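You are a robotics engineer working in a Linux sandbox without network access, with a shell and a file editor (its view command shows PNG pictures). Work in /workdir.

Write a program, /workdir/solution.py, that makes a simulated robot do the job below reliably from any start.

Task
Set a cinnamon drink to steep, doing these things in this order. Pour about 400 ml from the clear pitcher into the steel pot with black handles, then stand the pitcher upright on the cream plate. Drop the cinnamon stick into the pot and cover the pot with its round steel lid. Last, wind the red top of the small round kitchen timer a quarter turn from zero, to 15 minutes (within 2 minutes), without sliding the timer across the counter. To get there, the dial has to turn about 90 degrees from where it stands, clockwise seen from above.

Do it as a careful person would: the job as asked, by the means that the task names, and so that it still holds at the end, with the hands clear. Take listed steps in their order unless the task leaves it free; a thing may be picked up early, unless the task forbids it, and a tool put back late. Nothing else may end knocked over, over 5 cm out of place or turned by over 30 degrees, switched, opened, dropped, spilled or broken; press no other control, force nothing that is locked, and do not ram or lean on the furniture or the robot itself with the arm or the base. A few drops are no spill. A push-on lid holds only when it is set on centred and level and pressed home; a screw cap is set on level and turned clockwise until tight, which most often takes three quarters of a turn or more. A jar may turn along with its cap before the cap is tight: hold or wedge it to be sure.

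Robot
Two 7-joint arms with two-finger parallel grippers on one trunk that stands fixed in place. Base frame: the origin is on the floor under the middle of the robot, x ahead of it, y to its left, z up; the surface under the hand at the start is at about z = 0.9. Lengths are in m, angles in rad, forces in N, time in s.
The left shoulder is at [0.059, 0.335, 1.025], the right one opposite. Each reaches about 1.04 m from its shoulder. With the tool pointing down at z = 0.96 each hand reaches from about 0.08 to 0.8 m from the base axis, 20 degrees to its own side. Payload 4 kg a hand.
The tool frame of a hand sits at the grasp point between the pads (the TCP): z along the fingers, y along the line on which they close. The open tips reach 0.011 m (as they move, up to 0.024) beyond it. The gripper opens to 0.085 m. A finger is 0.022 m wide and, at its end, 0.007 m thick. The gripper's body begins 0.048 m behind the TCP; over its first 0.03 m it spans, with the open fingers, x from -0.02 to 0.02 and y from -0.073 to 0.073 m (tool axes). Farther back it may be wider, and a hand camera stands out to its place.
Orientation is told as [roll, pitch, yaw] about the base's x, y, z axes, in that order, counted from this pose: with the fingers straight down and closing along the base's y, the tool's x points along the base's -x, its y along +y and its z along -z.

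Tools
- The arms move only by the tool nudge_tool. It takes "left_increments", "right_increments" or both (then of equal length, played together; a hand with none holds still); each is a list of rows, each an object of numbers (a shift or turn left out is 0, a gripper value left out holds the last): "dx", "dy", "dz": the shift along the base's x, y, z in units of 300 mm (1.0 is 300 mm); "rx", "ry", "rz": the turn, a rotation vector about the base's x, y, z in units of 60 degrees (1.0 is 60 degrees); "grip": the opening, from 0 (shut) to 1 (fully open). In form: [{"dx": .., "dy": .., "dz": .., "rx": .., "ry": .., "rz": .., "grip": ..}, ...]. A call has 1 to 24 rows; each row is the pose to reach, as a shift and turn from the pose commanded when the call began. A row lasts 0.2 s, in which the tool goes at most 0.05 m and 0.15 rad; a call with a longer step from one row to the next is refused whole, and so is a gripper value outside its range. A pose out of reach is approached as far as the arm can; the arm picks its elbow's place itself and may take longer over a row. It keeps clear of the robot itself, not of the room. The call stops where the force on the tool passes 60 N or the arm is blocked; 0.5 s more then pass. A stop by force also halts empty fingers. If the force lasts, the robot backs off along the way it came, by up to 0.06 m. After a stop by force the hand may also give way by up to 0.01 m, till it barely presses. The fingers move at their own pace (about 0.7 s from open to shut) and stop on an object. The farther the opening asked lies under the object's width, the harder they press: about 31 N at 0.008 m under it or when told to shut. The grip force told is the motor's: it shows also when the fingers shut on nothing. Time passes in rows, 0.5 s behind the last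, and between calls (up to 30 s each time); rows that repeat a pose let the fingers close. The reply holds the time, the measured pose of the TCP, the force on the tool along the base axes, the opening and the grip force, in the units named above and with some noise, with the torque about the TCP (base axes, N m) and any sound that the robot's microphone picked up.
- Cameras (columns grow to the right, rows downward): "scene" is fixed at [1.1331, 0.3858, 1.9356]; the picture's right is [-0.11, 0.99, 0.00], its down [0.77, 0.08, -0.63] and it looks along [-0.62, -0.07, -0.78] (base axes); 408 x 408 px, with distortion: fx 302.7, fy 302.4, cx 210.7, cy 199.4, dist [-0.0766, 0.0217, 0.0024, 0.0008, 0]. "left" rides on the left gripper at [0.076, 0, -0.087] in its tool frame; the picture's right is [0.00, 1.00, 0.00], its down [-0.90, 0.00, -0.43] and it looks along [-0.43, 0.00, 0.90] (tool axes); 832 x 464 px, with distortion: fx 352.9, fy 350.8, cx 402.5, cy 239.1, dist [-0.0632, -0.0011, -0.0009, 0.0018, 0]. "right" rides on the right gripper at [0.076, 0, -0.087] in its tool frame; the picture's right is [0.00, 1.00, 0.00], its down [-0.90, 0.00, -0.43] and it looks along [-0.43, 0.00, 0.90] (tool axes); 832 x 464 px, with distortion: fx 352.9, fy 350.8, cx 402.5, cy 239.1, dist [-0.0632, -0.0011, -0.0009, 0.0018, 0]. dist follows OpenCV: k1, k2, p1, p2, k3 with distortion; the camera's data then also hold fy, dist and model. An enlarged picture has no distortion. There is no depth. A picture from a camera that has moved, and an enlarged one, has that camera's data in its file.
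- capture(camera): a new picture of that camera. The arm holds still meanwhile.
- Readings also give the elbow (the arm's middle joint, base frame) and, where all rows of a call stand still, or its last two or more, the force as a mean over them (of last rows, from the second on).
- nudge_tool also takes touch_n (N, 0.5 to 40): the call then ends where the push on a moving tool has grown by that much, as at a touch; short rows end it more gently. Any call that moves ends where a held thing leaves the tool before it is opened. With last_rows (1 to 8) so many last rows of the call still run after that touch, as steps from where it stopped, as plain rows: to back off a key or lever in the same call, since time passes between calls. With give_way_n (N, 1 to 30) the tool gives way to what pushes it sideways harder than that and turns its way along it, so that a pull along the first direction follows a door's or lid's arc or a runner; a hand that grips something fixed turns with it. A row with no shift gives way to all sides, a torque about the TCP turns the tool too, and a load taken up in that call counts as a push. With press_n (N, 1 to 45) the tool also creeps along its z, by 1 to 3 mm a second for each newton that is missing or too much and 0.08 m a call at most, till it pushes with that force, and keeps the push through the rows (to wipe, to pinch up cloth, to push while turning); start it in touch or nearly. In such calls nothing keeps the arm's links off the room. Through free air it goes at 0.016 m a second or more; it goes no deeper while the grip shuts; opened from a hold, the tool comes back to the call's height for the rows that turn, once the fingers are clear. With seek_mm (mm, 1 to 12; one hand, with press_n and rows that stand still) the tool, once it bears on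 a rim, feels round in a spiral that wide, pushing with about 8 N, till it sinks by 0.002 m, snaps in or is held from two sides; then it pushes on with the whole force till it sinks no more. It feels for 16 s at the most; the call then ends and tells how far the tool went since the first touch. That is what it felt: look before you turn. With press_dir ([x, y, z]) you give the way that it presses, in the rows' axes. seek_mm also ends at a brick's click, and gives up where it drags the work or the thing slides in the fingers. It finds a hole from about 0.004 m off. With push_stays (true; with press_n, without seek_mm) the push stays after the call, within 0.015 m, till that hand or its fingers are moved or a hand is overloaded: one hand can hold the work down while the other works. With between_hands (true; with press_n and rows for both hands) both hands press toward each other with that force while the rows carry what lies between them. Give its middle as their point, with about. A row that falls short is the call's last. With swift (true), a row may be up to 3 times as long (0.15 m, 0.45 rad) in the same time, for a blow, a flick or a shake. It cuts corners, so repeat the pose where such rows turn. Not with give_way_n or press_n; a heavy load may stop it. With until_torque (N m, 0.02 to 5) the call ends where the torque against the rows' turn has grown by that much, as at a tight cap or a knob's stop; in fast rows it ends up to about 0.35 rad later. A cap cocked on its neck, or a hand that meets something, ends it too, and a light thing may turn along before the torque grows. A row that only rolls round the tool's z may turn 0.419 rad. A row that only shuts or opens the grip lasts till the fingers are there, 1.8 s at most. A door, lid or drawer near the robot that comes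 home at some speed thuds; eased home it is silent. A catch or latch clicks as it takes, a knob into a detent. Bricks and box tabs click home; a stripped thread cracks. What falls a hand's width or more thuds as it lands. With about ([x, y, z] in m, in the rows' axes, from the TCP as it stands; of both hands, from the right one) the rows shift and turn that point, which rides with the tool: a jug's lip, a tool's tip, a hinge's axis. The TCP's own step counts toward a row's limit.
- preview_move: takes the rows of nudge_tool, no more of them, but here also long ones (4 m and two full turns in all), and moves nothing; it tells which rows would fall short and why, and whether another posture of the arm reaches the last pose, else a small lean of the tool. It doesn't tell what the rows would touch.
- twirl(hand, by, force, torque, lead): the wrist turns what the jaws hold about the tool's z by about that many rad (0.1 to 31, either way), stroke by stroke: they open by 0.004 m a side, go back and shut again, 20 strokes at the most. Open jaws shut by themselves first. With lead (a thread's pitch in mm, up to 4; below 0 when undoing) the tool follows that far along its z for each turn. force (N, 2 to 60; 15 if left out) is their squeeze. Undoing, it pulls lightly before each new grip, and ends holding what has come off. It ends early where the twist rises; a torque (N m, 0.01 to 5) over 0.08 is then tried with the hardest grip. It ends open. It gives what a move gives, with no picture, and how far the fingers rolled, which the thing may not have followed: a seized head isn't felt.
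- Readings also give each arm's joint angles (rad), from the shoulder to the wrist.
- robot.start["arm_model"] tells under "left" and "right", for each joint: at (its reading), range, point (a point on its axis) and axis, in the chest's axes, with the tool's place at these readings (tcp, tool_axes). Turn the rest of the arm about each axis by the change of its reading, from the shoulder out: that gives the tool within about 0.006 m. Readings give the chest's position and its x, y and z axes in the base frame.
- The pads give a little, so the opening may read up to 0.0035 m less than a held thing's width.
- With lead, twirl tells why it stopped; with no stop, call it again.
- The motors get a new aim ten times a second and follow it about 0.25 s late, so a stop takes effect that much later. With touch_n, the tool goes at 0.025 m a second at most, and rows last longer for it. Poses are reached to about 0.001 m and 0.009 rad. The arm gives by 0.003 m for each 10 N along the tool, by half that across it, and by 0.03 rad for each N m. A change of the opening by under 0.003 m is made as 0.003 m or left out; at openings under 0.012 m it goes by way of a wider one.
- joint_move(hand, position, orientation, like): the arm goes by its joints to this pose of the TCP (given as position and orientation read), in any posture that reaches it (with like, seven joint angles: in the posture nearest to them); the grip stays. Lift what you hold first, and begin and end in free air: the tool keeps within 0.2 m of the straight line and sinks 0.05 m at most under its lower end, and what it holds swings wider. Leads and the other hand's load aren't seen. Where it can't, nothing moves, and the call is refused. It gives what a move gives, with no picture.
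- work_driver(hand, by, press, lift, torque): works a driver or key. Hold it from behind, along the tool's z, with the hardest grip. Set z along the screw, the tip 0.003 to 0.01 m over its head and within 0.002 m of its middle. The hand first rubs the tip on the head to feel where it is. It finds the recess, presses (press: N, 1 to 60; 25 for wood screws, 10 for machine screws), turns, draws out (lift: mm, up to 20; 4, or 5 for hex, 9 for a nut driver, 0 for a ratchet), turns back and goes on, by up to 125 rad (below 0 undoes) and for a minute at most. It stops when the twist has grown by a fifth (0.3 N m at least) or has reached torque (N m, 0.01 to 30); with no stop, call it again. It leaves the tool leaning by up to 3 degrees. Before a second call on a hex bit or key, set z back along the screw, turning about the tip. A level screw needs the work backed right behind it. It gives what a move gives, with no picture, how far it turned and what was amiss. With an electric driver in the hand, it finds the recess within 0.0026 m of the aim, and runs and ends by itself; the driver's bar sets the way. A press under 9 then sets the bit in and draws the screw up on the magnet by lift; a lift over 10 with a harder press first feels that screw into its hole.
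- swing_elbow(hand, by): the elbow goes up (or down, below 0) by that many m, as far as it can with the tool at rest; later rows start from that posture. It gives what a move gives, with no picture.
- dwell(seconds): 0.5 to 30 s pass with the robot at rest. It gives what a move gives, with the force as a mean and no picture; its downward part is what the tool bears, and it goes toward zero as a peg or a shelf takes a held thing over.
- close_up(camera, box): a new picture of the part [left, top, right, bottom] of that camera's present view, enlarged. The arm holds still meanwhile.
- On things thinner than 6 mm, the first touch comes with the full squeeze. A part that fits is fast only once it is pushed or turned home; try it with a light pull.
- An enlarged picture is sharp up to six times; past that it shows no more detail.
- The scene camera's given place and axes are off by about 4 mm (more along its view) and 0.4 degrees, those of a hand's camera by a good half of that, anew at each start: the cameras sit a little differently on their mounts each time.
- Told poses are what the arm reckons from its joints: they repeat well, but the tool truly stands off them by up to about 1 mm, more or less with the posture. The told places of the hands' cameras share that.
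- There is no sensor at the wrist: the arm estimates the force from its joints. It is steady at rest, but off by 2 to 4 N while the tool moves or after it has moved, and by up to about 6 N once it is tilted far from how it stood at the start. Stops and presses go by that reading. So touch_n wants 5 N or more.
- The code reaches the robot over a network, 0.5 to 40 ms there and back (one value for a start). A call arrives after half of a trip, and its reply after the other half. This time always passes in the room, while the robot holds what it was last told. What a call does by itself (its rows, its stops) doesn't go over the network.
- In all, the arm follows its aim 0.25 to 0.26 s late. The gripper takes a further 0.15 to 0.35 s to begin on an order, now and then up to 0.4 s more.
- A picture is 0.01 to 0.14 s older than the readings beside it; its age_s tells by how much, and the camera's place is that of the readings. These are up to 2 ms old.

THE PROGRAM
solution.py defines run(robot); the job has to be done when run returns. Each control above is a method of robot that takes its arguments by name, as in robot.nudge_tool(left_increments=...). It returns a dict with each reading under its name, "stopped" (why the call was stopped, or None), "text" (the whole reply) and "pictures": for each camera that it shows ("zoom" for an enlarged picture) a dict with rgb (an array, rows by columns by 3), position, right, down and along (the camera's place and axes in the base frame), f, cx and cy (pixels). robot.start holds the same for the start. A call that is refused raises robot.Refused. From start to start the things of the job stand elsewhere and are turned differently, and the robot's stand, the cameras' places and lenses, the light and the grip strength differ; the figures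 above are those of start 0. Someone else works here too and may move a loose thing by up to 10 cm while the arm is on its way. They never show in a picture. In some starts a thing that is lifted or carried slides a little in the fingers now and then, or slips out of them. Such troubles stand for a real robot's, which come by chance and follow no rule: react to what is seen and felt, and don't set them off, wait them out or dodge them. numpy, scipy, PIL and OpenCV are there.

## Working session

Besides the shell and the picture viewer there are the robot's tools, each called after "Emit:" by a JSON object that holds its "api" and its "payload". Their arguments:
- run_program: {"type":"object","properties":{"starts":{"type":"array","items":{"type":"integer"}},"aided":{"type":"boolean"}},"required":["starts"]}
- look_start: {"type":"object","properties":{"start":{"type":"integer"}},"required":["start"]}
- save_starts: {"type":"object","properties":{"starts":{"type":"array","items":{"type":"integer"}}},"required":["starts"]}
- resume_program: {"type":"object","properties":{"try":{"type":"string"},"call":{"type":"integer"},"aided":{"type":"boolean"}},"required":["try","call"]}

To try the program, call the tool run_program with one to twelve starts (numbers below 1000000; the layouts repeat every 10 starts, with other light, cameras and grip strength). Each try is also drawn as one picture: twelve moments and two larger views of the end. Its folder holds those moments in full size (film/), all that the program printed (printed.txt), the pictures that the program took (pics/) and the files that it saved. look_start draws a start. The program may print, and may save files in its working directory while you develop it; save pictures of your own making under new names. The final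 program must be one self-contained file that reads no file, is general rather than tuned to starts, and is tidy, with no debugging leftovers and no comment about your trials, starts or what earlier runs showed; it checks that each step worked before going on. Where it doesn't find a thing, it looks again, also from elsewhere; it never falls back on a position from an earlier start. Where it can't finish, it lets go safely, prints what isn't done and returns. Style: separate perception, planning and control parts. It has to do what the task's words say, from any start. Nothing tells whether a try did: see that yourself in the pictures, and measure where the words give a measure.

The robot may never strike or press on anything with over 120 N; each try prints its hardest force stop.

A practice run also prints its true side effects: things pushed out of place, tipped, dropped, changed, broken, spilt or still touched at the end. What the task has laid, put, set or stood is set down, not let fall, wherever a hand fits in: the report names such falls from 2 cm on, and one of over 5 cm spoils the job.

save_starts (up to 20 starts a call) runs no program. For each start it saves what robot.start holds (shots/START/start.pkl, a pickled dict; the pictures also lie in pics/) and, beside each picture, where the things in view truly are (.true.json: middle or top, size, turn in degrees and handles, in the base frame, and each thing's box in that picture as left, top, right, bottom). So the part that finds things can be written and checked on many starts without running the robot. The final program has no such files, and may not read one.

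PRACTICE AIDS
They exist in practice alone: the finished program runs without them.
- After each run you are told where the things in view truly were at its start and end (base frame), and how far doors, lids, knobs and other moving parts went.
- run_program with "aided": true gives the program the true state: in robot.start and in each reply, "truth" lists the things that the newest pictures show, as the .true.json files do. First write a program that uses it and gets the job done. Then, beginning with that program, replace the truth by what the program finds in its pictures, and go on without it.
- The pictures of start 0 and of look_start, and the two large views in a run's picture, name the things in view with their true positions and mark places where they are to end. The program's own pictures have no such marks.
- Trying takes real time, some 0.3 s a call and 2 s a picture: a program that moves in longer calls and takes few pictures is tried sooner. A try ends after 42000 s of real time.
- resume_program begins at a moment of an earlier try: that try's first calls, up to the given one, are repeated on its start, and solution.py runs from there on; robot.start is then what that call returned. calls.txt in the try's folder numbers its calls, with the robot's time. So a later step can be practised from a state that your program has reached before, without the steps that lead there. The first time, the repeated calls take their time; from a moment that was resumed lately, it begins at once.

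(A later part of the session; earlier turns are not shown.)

View /workdir/pics/t.png

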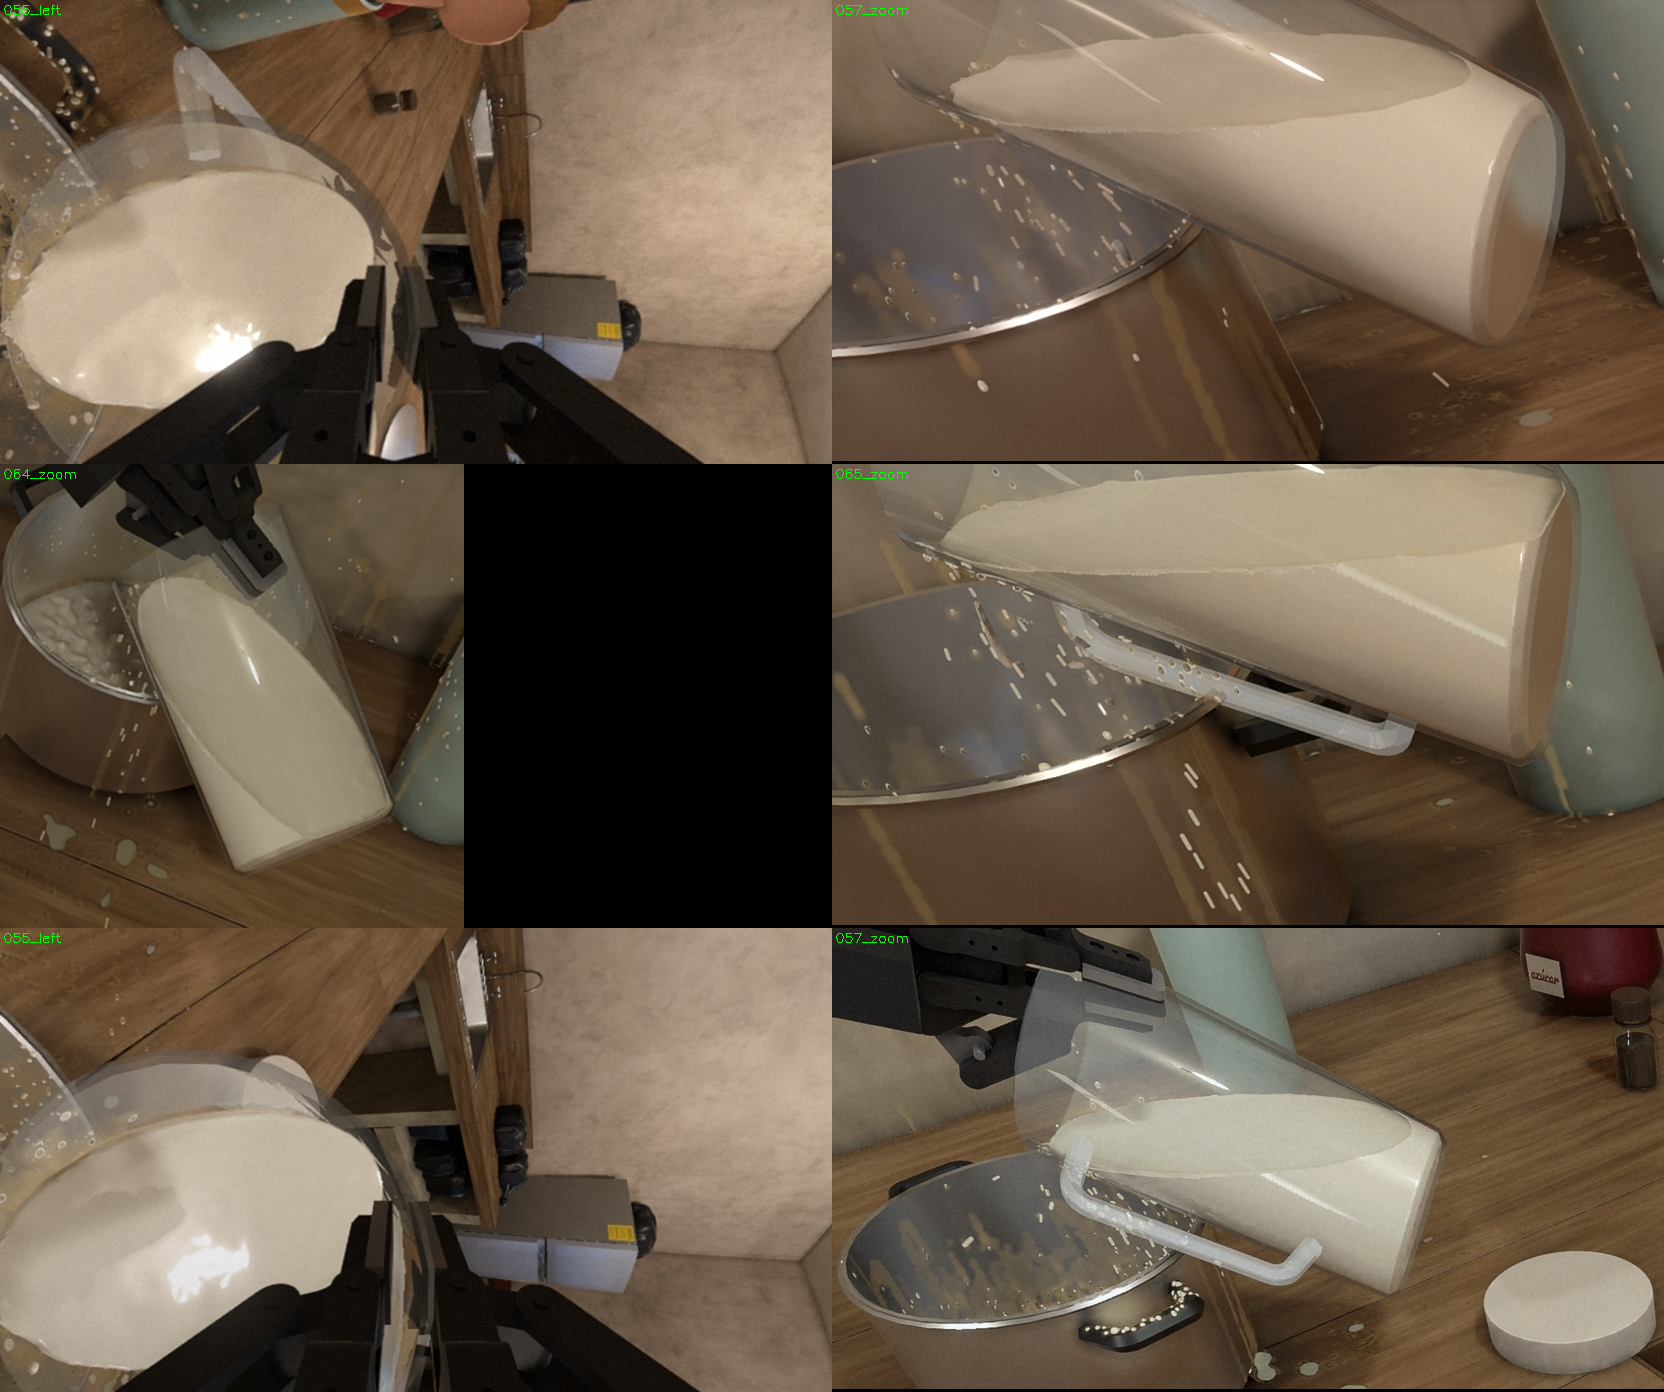

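```bash
cd /workdir; ls; wc -l src/* dev/*.py; cat mk.sh
```

```text
__pycache__
dev
mk.sh
pics
runs
shots
solution.py
src
start0
  148 src/10_common.py
  412 src/20_perception.py
  368 src/30_planning.py
  109 src/40_control.py
   91 src/50_job.py
   62 dev/base.py
   21 dev/e1.py
   30 dev/hook.py
   44 dev/kin.py
    9 dev/list.py
    7 dev/mont.py
   22 dev/plantest.py
   33 dev/ptest.py
    7 dev/rooms.py
   10 dev/t.py
   11 dev/tile.py
   27 dev/vis.py
   37 dev/x_pour.py
   22 dev/x_survey.py
 1470 total
#!/bin/bash
# mk.sh [dev file] [extra line]: builds solution.py
cd /workdir
if [ -z "$1" ]; then cat src/*.py > solution.py; else (cat src/*.py dev/hook.py; echo "$2"; cat dev/$1.py) > solution.py; fi
python3 -m py_compile solution.py
```

```bash
cd /workdir; cat src/10_common.py src/30_planning.py
```

```text
"""Set a cinnamon drink to steep.

Pour 400 ml from the pitcher into the pot, stand the pitcher on the plate, put the
cinnamon stick into the pot, cover the pot and wind the timer to 15 minutes.

The file has four parts: perception (pictures to places), planning (places to arm
routes), control (routes to robot calls) and the job, which ties them together.
Lengths are in m and angles in rad; a pose is a 4x4 matrix in the base frame.
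"""
import copy
from dataclasses import dataclass, field

import cv2
import numpy as np
from scipy.optimize import brentq, least_squares
from scipy.spatial.transform import Rotation

# ======================================================================================
# The things and the hand
# ======================================================================================

COUNTER_Z = 0.9

PITCHER_HEIGHT = 0.2
PITCHER_FLOOR = 0.004
PITCHER_FOOT_RADIUS, PITCHER_RIM_RADIUS = 0.050, 0.055
PITCHER_WALL = 0.0024
PITCHER_HANDLE_REACH = 0.085

POT_RADIUS, POT_HEIGHT = 0.1055, 0.108
PLATE_RADIUS, PLATE_HEIGHT, PLATE_FLOOR = 0.100, 0.018, 0.004
LID_RADIUS, LID_EDGE, LID_FLANGE, KNOB_RADIUS, KNOB_HEIGHT = 0.106, 0.007, 0.005, 0.014, 0.0345
STICK_LENGTH, STICK_WIDTH, STICK_HEIGHT = 0.080, 0.016, 0.010
TIMER_RADIUS, TIMER_BASE_HEIGHT, TIMER_HEIGHT = 0.031, 0.034, 0.062

FULL_OPENING = 0.085
FINGER_REACH = 0.024
DEG = np.pi / 180


class Trouble(Exception):
    """A step did not go as it should."""


# ======================================================================================
# Geometry
# ======================================================================================

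def wrap(angle):
    return (angle + np.pi) % (2 * np.pi) - np.pi


def turn(x=0.0, y=0.0, z=0.0):
    """Poses that only turn, by rotation vectors whose parts may be arrays."""
    vectors = np.stack(np.broadcast_arrays(x, y, z), -1).astype(float)
    poses = np.tile(np.eye(4), vectors.shape[:-1] + (1, 1))
    matrices = Rotation.from_rotvec(vectors.reshape(-1, 3)).as_matrix()
    poses[..., :3, :3] = matrices.reshape(vectors.shape[:-1] + (3, 3))
    return poses


def shift(x=0.0, y=0.0, z=0.0):
    """Poses that only shift, by amounts that may be arrays."""
    vectors = np.stack(np.broadcast_arrays(x, y, z), -1)
    poses = np.tile(np.eye(4), vectors.shape[:-1] + (1, 1))
    poses[..., :3, 3] = vectors
    return poses


def inverse(pose):
    return np.linalg.inv(pose)


def carry(pose, points):
    """Points (..., n, 3) given in the frame of a pose, in the frame outside it."""
    return points @ np.swapaxes(pose[..., :3, :3], -1, -2) + pose[..., None, :3, 3]


def rotation_vector(matrices):
    vectors = Rotation.from_matrix(matrices[..., :3, :3].reshape(-1, 3, 3)).as_rotvec()
    return vectors.reshape(matrices.shape[:-2] + (3,))


def turn_between(a, b):
    """The rotation vector, in base axes, that takes pose a to pose b."""
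    return rotation_vector(b[..., :3, :3] @ np.swapaxes(a[..., :3, :3], -1, -2))


def ring(radius, height, angles):
    angles = np.asarray(angles, float)
    return np.stack(np.broadcast_arrays(radius * np.cos(angles), radius * np.sin(angles), height), -1)


def all_round(count):
    return np.arange(count) * 2 * np.pi / count


def heading(vector):
    return np.arctan2(vector[..., 1], vector[..., 0])


DOWN = turn(x=np.pi)


@dataclass
class Thing:
    """Where a thing stands: the middle of its foot and the way its handle or length points."""
    x: float
    y: float
    z: float = COUNTER_Z
    yaw: float = 0.0

    @property
    def xy(self):
        return np.array([self.x, self.y])

    @property
    def pose(self):
        return shift(self.x, self.y, self.z) @ turn(z=self.yaw)


@dataclass
class Room:
    """What is known of the counter: the things on it and the wall beside it."""
    things: dict = field(default_factory=dict)
    wall_y: float = np.inf


def pitcher_radius(height):
    """The outer radius of the pitcher at a height over its foot."""
    return PITCHER_FOOT_RADIUS + (PITCHER_RIM_RADIUS - PITCHER_FOOT_RADIUS) * height / PITCHER_HEIGHT


def volume_under(level, tilt=0.0):
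    """Millilitres under a surface that meets the pitcher's lower wall at the given level."""
    heights = PITCHER_FLOOR + (np.arange(200) + 0.5) / 200 * (level - PITCHER_FLOOR)
    radii = pitcher_radius(heights) - PITCHER_WALL
    edge = pitcher_radius(level) - PITCHER_WALL - (level - heights) / np.tan(max(tilt, 1e-6))
    cut = np.clip(edge / radii, -1, 1)
    areas = radii ** 2 * (np.arccos(cut) - cut * np.sqrt(1 - cut ** 2))
    return 1e6 * areas.mean() * (level - PITCHER_FLOOR)


def tilt_that_keeps(volume):
    """The tilt at which the pitcher holds just this many millilitres."""
    return brentq(lambda tilt: volume_under(PITCHER_HEIGHT, tilt) - max(volume, 5), 1e-3, 88.5 * DEG)


# ======================================================================================
# Planning
# ======================================================================================

JOINT_MARGIN = 0.06
CLEARANCE, COMFORT = 0.008, 0.05
MAST = (0.0, 0.0, 0.0, 0.06, 0.0, 1.7)
MAST_HEAD = (0.02, 0.0, 0.0, 0.13, 1.48, 1.7)

# Balls (x, y, z, radius) that cover the hand, in the tool frame.
HAND_BALLS = np.array([
    [0, 0, 0.008, 0.016], [0, 0.03, -0.02, 0.02], [0, -0.03, -0.02, 0.02],
    [0, 0.048, -0.065, 0.027], [0, -0.048, -0.065, 0.027], [0, 0, -0.075, 0.03],
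    [0, 0, -0.125, 0.048], [0, 0, -0.185, 0.05], [0, 0, -0.245, 0.05],
    [0.078, 0, -0.105, 0.035], [0.06, 0, -0.165, 0.04]])


def balls(centres, radius):
    centres = np.reshape(centres, (-1, 3))
    return np.column_stack([centres, np.full(len(centres), radius)])


# Balls that cover each thing that is carried, in its own frame.
LOAD_BALLS = {
    "pitcher": np.vstack([
        *(balls([0, 0, height], pitcher_radius(height)) for height in (0.052, 0.083, 0.114, 0.145)),
        balls(ring(0.036, 0.015, all_round(8)), 0.017), balls(ring(0.040, 0.184, all_round(8)), 0.017),
        balls([[PITCHER_HANDLE_REACH, 0, height] for height in (0.06, 0.093, 0.127, 0.16)], 0.014)]),
    "lid": np.vstack([balls(ring(0.094, 0.012, all_round(16)), 0.014), balls([0, 0, 0.02], 0.02)]),
    "stick": balls([[along, 0, 0.005] for along in (-0.033, 0, 0.033)], 0.009)}


def solids(name, thing):
    """Upright tubes (x, y, inner radius, outer radius, bottom, top) that cover a thing."""
    def tube(along, inner, outer, bottom, top):
        x, y = thing.xy + along * np.array([np.cos(thing.yaw), np.sin(thing.yaw)])
        return x, y, inner, outer, thing.z + bottom, thing.z + top

    return {
        "pitcher": [tube(0, 0, PITCHER_RIM_RADIUS, 0, PITCHER_HEIGHT), tube(0.07, 0, 0.024, 0.04, 0.176)],
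        "pot": [tube(0, POT_RADIUS - 0.004, POT_RADIUS, 0, POT_HEIGHT),
                tube(0.098, 0, 0.056, 0.075, 0.1), tube(-0.098, 0, 0.056, 0.075, 0.1)],
        "plate": [tube(0, 0, PLATE_RADIUS, 0, PLATE_HEIGHT)],
        "lid": [tube(0, 0, LID_RADIUS, 0, 0.02), tube(0, 0, KNOB_RADIUS, 0, 0.04)],
        "stick": [tube(along, 0, 0.015, 0, STICK_HEIGHT) for along in (-0.027, 0, 0.027)],
        "timer": [tube(0, 0, TIMER_RADIUS, 0, TIMER_HEIGHT)],
        "disc": [tube(0, 0, 0.062, 0, 0.026)],
        "crock": [tube(0, 0, 0.052, 0, 0.17), tube(0, 0, 0.09, 0.17, 0.22), tube(0, 0, 0.125, 0.22, 0.3)],
    }[name]


class Chain:
    """The kinematics of one arm; every method takes many postures at once."""

    def __init__(self, start, side):
        model = start["arm_model"][side]
        chest = shift(*start["chest position"])
        chest[:3, :3] = np.transpose(start["chest axes"])
        self.home = np.array(model["at"])
        self.low, self.high = np.transpose(model["range"])
        self.points = carry(chest, np.array(model["point"]))
        axes = np.array(model["axis"]) @ chest[:3, :3].T
        self.axes = axes / np.linalg.norm(axes, axis=1, keepdims=True)
        self.cross = np.cross(np.eye(3), self.axes[:, None])
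        tool = shift(*model["tcp"])
        tool[:3, :3] = Rotation.from_matrix(np.transpose(model["tool_axes"])).as_matrix()
        self.tool = chest @ tool
        self.shoulder, elbow, wrist = self.points[1::2]
        self.span = np.linalg.norm(elbow - self.shoulder) + np.linalg.norm(wrist - elbow)
        self.hand_length = np.linalg.norm(self.tool[:3, 3] - wrist)

    def forward(self, q):
        """The tool's pose, and a point and the axis of each joint."""
        frame = np.tile(np.eye(4), (len(q), 1, 1))
        points, axes = np.zeros((2, len(q), 7, 3))
        for j, angle in enumerate((q - self.home).T[:, :, None, None]):
            matrix = frame[:, :3, :3]
            points[:, j] = matrix @ self.points[j] + frame[:, :3, 3]
            axes[:, j] = matrix @ self.axes[j]
            cross = self.cross[j]
            matrix = matrix @ (np.eye(3) + np.sin(angle) * cross + (1 - np.cos(angle)) * (cross @ cross))
            frame[:, :3, :3] = matrix
            frame[:, :3, 3] = points[:, j] - matrix @ self.points[j]
        return frame @ self.tool, points, axes

    def follow(self, q, poses, rounds=2):
        """The least change of the joints toward the poses, as the robot's own rows make it."""
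        for _ in range(rounds):
            tool, points, axes = self.forward(q)
            error = np.hstack([poses[..., :3, 3] - tool[:, :3, 3], 0.3 * turn_between(tool, poses)])
            rates = np.concatenate([np.cross(axes, tool[:, None, :3, 3] - points), 0.3 * axes], 2)
            damped = np.swapaxes(rates, 1, 2) @ rates + 1e-4 * np.eye(6)
            step = (rates @ np.linalg.solve(damped, error[..., None]))[..., 0]
            q = q + step * 0.4 / np.abs(step).max(1, keepdims=True).clip(0.4)
        return q, np.linalg.norm(error, axis=1)

    def margin(self, q):
        return np.minimum(q - self.low, self.high - q)

    def easy_posture(self, pose):
        """A posture for the pose with the elbow high and every joint far from its ends."""
        seeds = np.random.default_rng(0).uniform(self.low, self.high, (300, 7))
        q, error = self.follow(seeds, pose, 40)
        q = wrap(q)
        ease = self.margin(q).min(1).clip(max=0.4) + 2 * self.forward(q)[1][:, 3, 2]
        ease -= 0.1 * np.abs(q[:, [2, 4]]).sum(1)
        usable = (error < 1e-3) & (self.margin(q).min(1) > 0)
        return q[np.where(usable, ease, -np.inf).argmax()] if usable.any() else None

    def body(self, q):
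        """Balls that cover the arm and its hand."""
        tool, points, _ = self.forward(q)
        shoulder, elbow, wrist = points[:, 1], points[:, 3], points[:, 5]
        links = [a + (b - a) * part for a, b in ((shoulder, elbow), (elbow, wrist))
                 for part in (0.25, 0.5, 0.75, 1.0)]
        centres = np.concatenate([np.stack(links, 1), carry(tool, HAND_BALLS[:, :3])], 1)
        return centres, np.r_[np.full(len(links), 0.058), HAND_BALLS[:, 3]]

    def to_polar(self, poses):
        """Poses as radius, bearing, height, twist and swing about the shoulder."""
        out = poses[..., :2, 3] - self.shoulder[:2]
        upright = poses @ DOWN
        twist = np.arctan2(upright[..., 1, 0] - upright[..., 0, 1], upright[..., 0, 0] + upright[..., 1, 1])
        swing = rotation_vector(turn(z=-twist) @ upright)
        return np.stack([np.linalg.norm(out, axis=-1), heading(out), poses[..., 2, 3],
                         wrap(twist - heading(out)), swing[..., 0], swing[..., 1]], -1)

    def from_polar(self, polar):
        radius, bearing, height, twist, swing_x, swing_y = np.moveaxis(polar, -1, 0)
        place = shift(self.shoulder[0] + radius * np.cos(bearing),
                      self.shoulder[1] + radius * np.sin(bearing), height)
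        return place @ turn(z=twist + bearing) @ turn(swing_x, swing_y) @ DOWN

    @staticmethod
    def extent(a, b):
        """About how far the tool goes and turns between two polar poses."""
        change = b - a
        sweep = np.maximum(a[..., 0], b[..., 0]) * change[..., 1]
        way = np.sqrt(change[..., 0] ** 2 + sweep ** 2 + change[..., 2] ** 2)
        swing = np.linalg.norm(change[..., 4:], axis=-1)
        return way, np.hypot(change[..., 1] + change[..., 3], swing) + 0.2 * swing


class Search:
    """Many routes for one arm, grown leg by leg; those that fail are dropped on the way.

    Each route has a value under each name in `choice`: what was chosen for it by `branch`
    and whatever is stored with `note`.
    """

    def __init__(self, chain, q, pose, room, others):
        self.chain, self.room = chain, room
        self.fixed = [MAST, MAST_HEAD] + [(x, y, 0, r + 0.02, z - r, z + r) for x, y, z, r in others]
        self.load = None
        self.choice = {"q": q[None], "keys": chain.to_polar(pose)[None, None], "cost": np.zeros(1)}

    def __getitem__(self, name):
        return self.choice[name]

    def __len__(self):
        return len(self["cost"])

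    def note(self, **values):
        self.choice.update(values)

    def select(self, rows):
        self.choice = {name: values[rows] for name, values in self.choice.items()}

    def branch(self, **options):
        for name, values in options.items():
            count = len(self)
            self.select(np.repeat(np.arange(count), len(values)))
            self.choice[name] = np.array(values)[np.tile(np.arange(len(values)), count)]

    def charge(self, cost):
        self.choice["cost"] = self["cost"] + cost

    def keep(self, count):
        self.select(np.argsort(self["cost"])[:count])

    def hold(self, name, grip):
        """From here on the hand carries a thing; grip is the tool's pose in its frame."""
        self.load = name
        self.note(grip=np.broadcast_to(grip, (len(self), 4, 4)))

    def mark(self, name):
        """Remember under a name how many key poses the routes have so far."""
        self.note(**{name: np.full(len(self), self["keys"].shape[1])})

    def rule_out(self, poses):
        """Drop the routes for which these poses are plainly too far or not free."""
        wrist = carry(poses, np.array([[0, 0, -self.chain.hand_length]]))[:, 0]
        room = self._clearance(carry(poses, HAND_BALLS[:, :3]), HAND_BALLS[:, 3], poses, ())
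        self.select((np.linalg.norm(wrist - self.chain.shoulder, axis=1) < self.chain.span) & (room > CLEARANCE))

    def go(self, poses, touching=(), comfort=COMFORT):
        """One leg to these poses; the things named in `touching` are no obstacles on it."""
        if len(self):
            self._leg(self.chain.to_polar(np.broadcast_to(poses, (len(self), 4, 4))), touching, comfort)

    def travel(self, poses, arches):
        """Legs to these poses, over the best of some arches (least height, most radius)."""
        if not len(self):
            return
        self.note(goal=self.chain.to_polar(np.broadcast_to(poses, (len(self), 4, 4))),
                  origin=self["keys"][:, -1], parent=np.arange(len(self)))
        self.branch(arch=arches)
        for part in (0.15, 0.85):
            via = self["origin"] + part * (self["goal"] - self["origin"])
            via[:, 2] = np.maximum(via[:, 2], self["arch"][:, 0])
            via[:, 0] = np.minimum(via[:, 0], self["arch"][:, 1])
            self._leg(via)
        self._leg(self["goal"])
        self.keep(len(self))
        self.select(np.unique(self["parent"], return_index=True)[1])

    def require(self, add):
        """Keep the routes that `add` can go on from, at the cost of its cheapest way."""
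        ahead = copy.copy(self)
        ahead.choice = {**self.choice, "source": np.arange(len(self))}
        add(ahead)
        cost = np.full(len(self), np.inf)
        np.minimum.at(cost, ahead["source"], ahead["cost"])
        self.note(cost=cost)
        self.select(np.isfinite(cost))

    def best(self):
        """The values of the cheapest route, or None."""
        if len(self):
            row = self["cost"].argmin()
            return {name: values[row] for name, values in self.choice.items()}
        return None

    def _leg(self, goal, touching=(), comfort=COMFORT):
        if not len(self):
            return
        self.note(keys=np.concatenate([self["keys"], goal[:, None]], 1), worry=np.zeros(len(self)))
        way, angle = self.chain.extent(self["keys"][:, -2], goal)
        steps = int(max(way.max() / 0.035, angle.max() / 0.2)) + 1
        for part in np.arange(1, steps + 1) / steps:
            start, end = self["keys"][:, -2], self["keys"][:, -1]
            poses = self.chain.from_polar(start + part * (end - start))
            q, error = self.chain.follow(self["q"], poses, 3)
            room = self._clearance(*self.chain.body(q), poses, touching)
            margin = self.chain.margin(q)
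            worry = (2 * (1 - room / comfort).clip(0) ** 2 + 3 * (1 - margin.min(1) / 0.4).clip(0) ** 2
                     + 2 * (1 - margin[:, 3] / 0.6).clip(0) ** 2 + (1 - np.abs(q[:, 5]) / 0.4).clip(0))
            self.charge(0.08 * np.linalg.norm(q - self["q"], axis=1))
            self.note(q=q, worry=np.maximum(self["worry"], worry))
            self.select((error < 2e-3) & (margin.min(1) > JOINT_MARGIN) & (room > CLEARANCE))
            if not len(self):
                return
        self.charge(0.5 * self["worry"])

    def _clearance(self, centres, radii, poses, touching):
        tubes = self.fixed + [tube for name, thing in self.room.things.items()
                              if name != self.load and name not in touching for tube in solids(name, thing)]
        if self.load:
            load = LOAD_BALLS[self.load]
            centres = np.concatenate([centres, carry(poses @ inverse(self["grip"]), load[:, :3])], 1)
            radii = np.r_[radii, load[:, 3]]
        gap = self.room.wall_y - 0.015 - centres[..., 1]
        if "counter" not in touching:
            gap = np.minimum(gap, centres[..., 2] - COUNTER_Z)
        x, y, z = np.moveaxis(centres.astype(np.float32), -1, 0)
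        for tube_x, tube_y, inner, outer, bottom, top in np.array(tubes, np.float32):
            out = np.hypot(x - tube_x, y - tube_y)
            beside = np.maximum(out - outer, inner - out).clip(0)
            gap = np.minimum(gap, np.hypot(beside, np.maximum(z - top, bottom - z).clip(0)))
        return (gap - radii).min(1, initial=np.inf)


EMPTY_ARCHES = [(0, 1), (1.08, 0.6), (1.17, 0.5), (1.25, 0.42)]
PITCHER_ARCHES = [(0, 1), (1.16, 0.56), (1.22, 0.45)]
RIM_GRIP_DEPTH = 0.027
LIFT = 0.045


def rim_grip(around, side, lean):
    """The tool in the pitcher's frame, pinching the wall at an angle from the handle."""
    height = PITCHER_HEIGHT - RIM_GRIP_DEPTH
    wall = turn(z=around) @ shift(pitcher_radius(height) - PITCHER_WALL / 2, 0, height)
    return wall @ turn(z=side * np.pi / 2) @ DOWN @ turn(y=lean)


def knob_grip(around, lean):
    """The tool in the lid's frame, with the knob between the middles of the pads."""
    return turn(z=around) @ shift(z=KNOB_HEIGHT) @ DOWN @ turn(y=lean) @ shift(0.003, 0, -0.013)


def stick_grip(around, lean):
    """The tool in the stick's frame, with the fingertips just off the counter."""
    lowest = FINGER_REACH * np.cos(lean) + 0.011 * np.abs(np.sin(lean))
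    return turn(z=around) @ shift(-0.02 * np.sin(lean), 0, lowest + 0.002) @ DOWN @ turn(y=lean)


def add_pick(search, name, hover):
    """Legs down to the grip noted in the search and up again with the thing."""
    pose = search.room.things[name].pose
    search.travel(shift(z=hover) @ pose @ search["grip"], EMPTY_ARCHES)
    search.mark("over")
    search.go(pose @ search["grip"], (name, "counter"))
    search.mark("gripped")
    search.hold(name, search["grip"])
    search.go(shift(z=LIFT) @ pose @ search["grip"], ("counter",))


def add_put(search, spot, onto, arches):
    """Legs that set the carried thing down on a spot, turned in whichever way suits."""
    search.branch(put_yaw=all_round(18))
    search.note(put=shift(*spot) @ turn(z=search["put_yaw"]) @ search["grip"])
    search.travel(shift(z=LIFT - 0.01) @ search["put"], arches)
    search.mark("over_spot")
    search.go(shift(z=-0.008) @ search["put"], (onto, "counter"))


def pour_pose(pot, grip, way, aside, higher, tilt):
    """The tool's pose with the pitcher tilted toward `way` and its lip low over the pot."""
    overhang = 0.06
    height = pot.z + POT_HEIGHT + (overhang + higher) / np.tan(tilt) + 0.017
    lip = shift(pot.x, pot.y, height) @ turn(z=way)
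    lip = lip @ shift(overhang - np.sqrt(POT_RADIUS ** 2 - aside ** 2), aside) @ turn(y=tilt)
    lip_side = heading(-grip[..., :2, 3])
    return lip @ shift(-PITCHER_RIM_RADIUS, 0, -PITCHER_HEIGHT) @ turn(z=-lip_side) @ grip


def add_pour(search, first_tilt, last_tilt):
    """Legs that bring the pitcher to the pot and tilt it as far as the pour may need."""
    def pose(tilt):
        return pour_pose(search.room.things["pot"], search["grip"], search["way"], search["aside"],
                         search["higher"], tilt)

    if not len(search):
        return
    search.branch(way=all_round(24), aside=(-0.03, 0.0, 0.03), higher=(0.0, 0.025))
    search.charge(20 * np.abs(search["aside"]) + 30 * search["higher"])
    for tilt in (first_tilt, last_tilt):
        search.rule_out(pose(tilt))
    search.branch(entry=[(-0.1, 0, 0), (-0.03, 0.13, 0), (-0.03, -0.13, 0), (0.05, 0, 0.045)])
    facing = turn(z=search["way"])
    search.note(gate=facing @ shift(*search["entry"].T) @ inverse(facing) @ pose(first_tilt))
    search.rule_out(search["gate"])
    search.travel(search["gate"], PITCHER_ARCHES)
    search.go(pose(first_tilt), comfort=0.025)
    search.mark("at_pot")
    for tilt in np.linspace(first_tilt, last_tilt, 4)[1:]:
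        search.go(pose(tilt), comfort=0.02)


def lookout(chain, radius, bearing, height, twist, lean):
    """A tool pose over the counter, leaning away from the shoulder; angles in degrees."""
    swing = -lean * DEG * np.array([np.sin(twist * DEG), np.cos(twist * DEG)])
    return chain.from_polar(np.array([radius, bearing * DEG, height, twist * DEG, *swing]))


LOOKOUTS = {
    "right": [(0.45, 45, 1.27, 45, 15), (0.45, 25, 1.27, 0, 28), (0.45, 12, 1.27, -75, 12)],
    "left": [(0.45, 30, 1.28, 0, 40), (0.45, 27, 1.27, -70, 22), (0.42, -35, 1.27, 0, 25),
             (0.42, -10, 1.27, 75, 12)]}


def rest_pose(chain, side):
    """Where an arm waits, out of the other's way and with its camera on the counter."""
    if side == "right":
        return lookout(chain, 0.37, -5, 1.28, 52, 0) @ turn(y=62 * DEG)
    return lookout(chain, 0.42, 25, 1.28, 0, 30)
```

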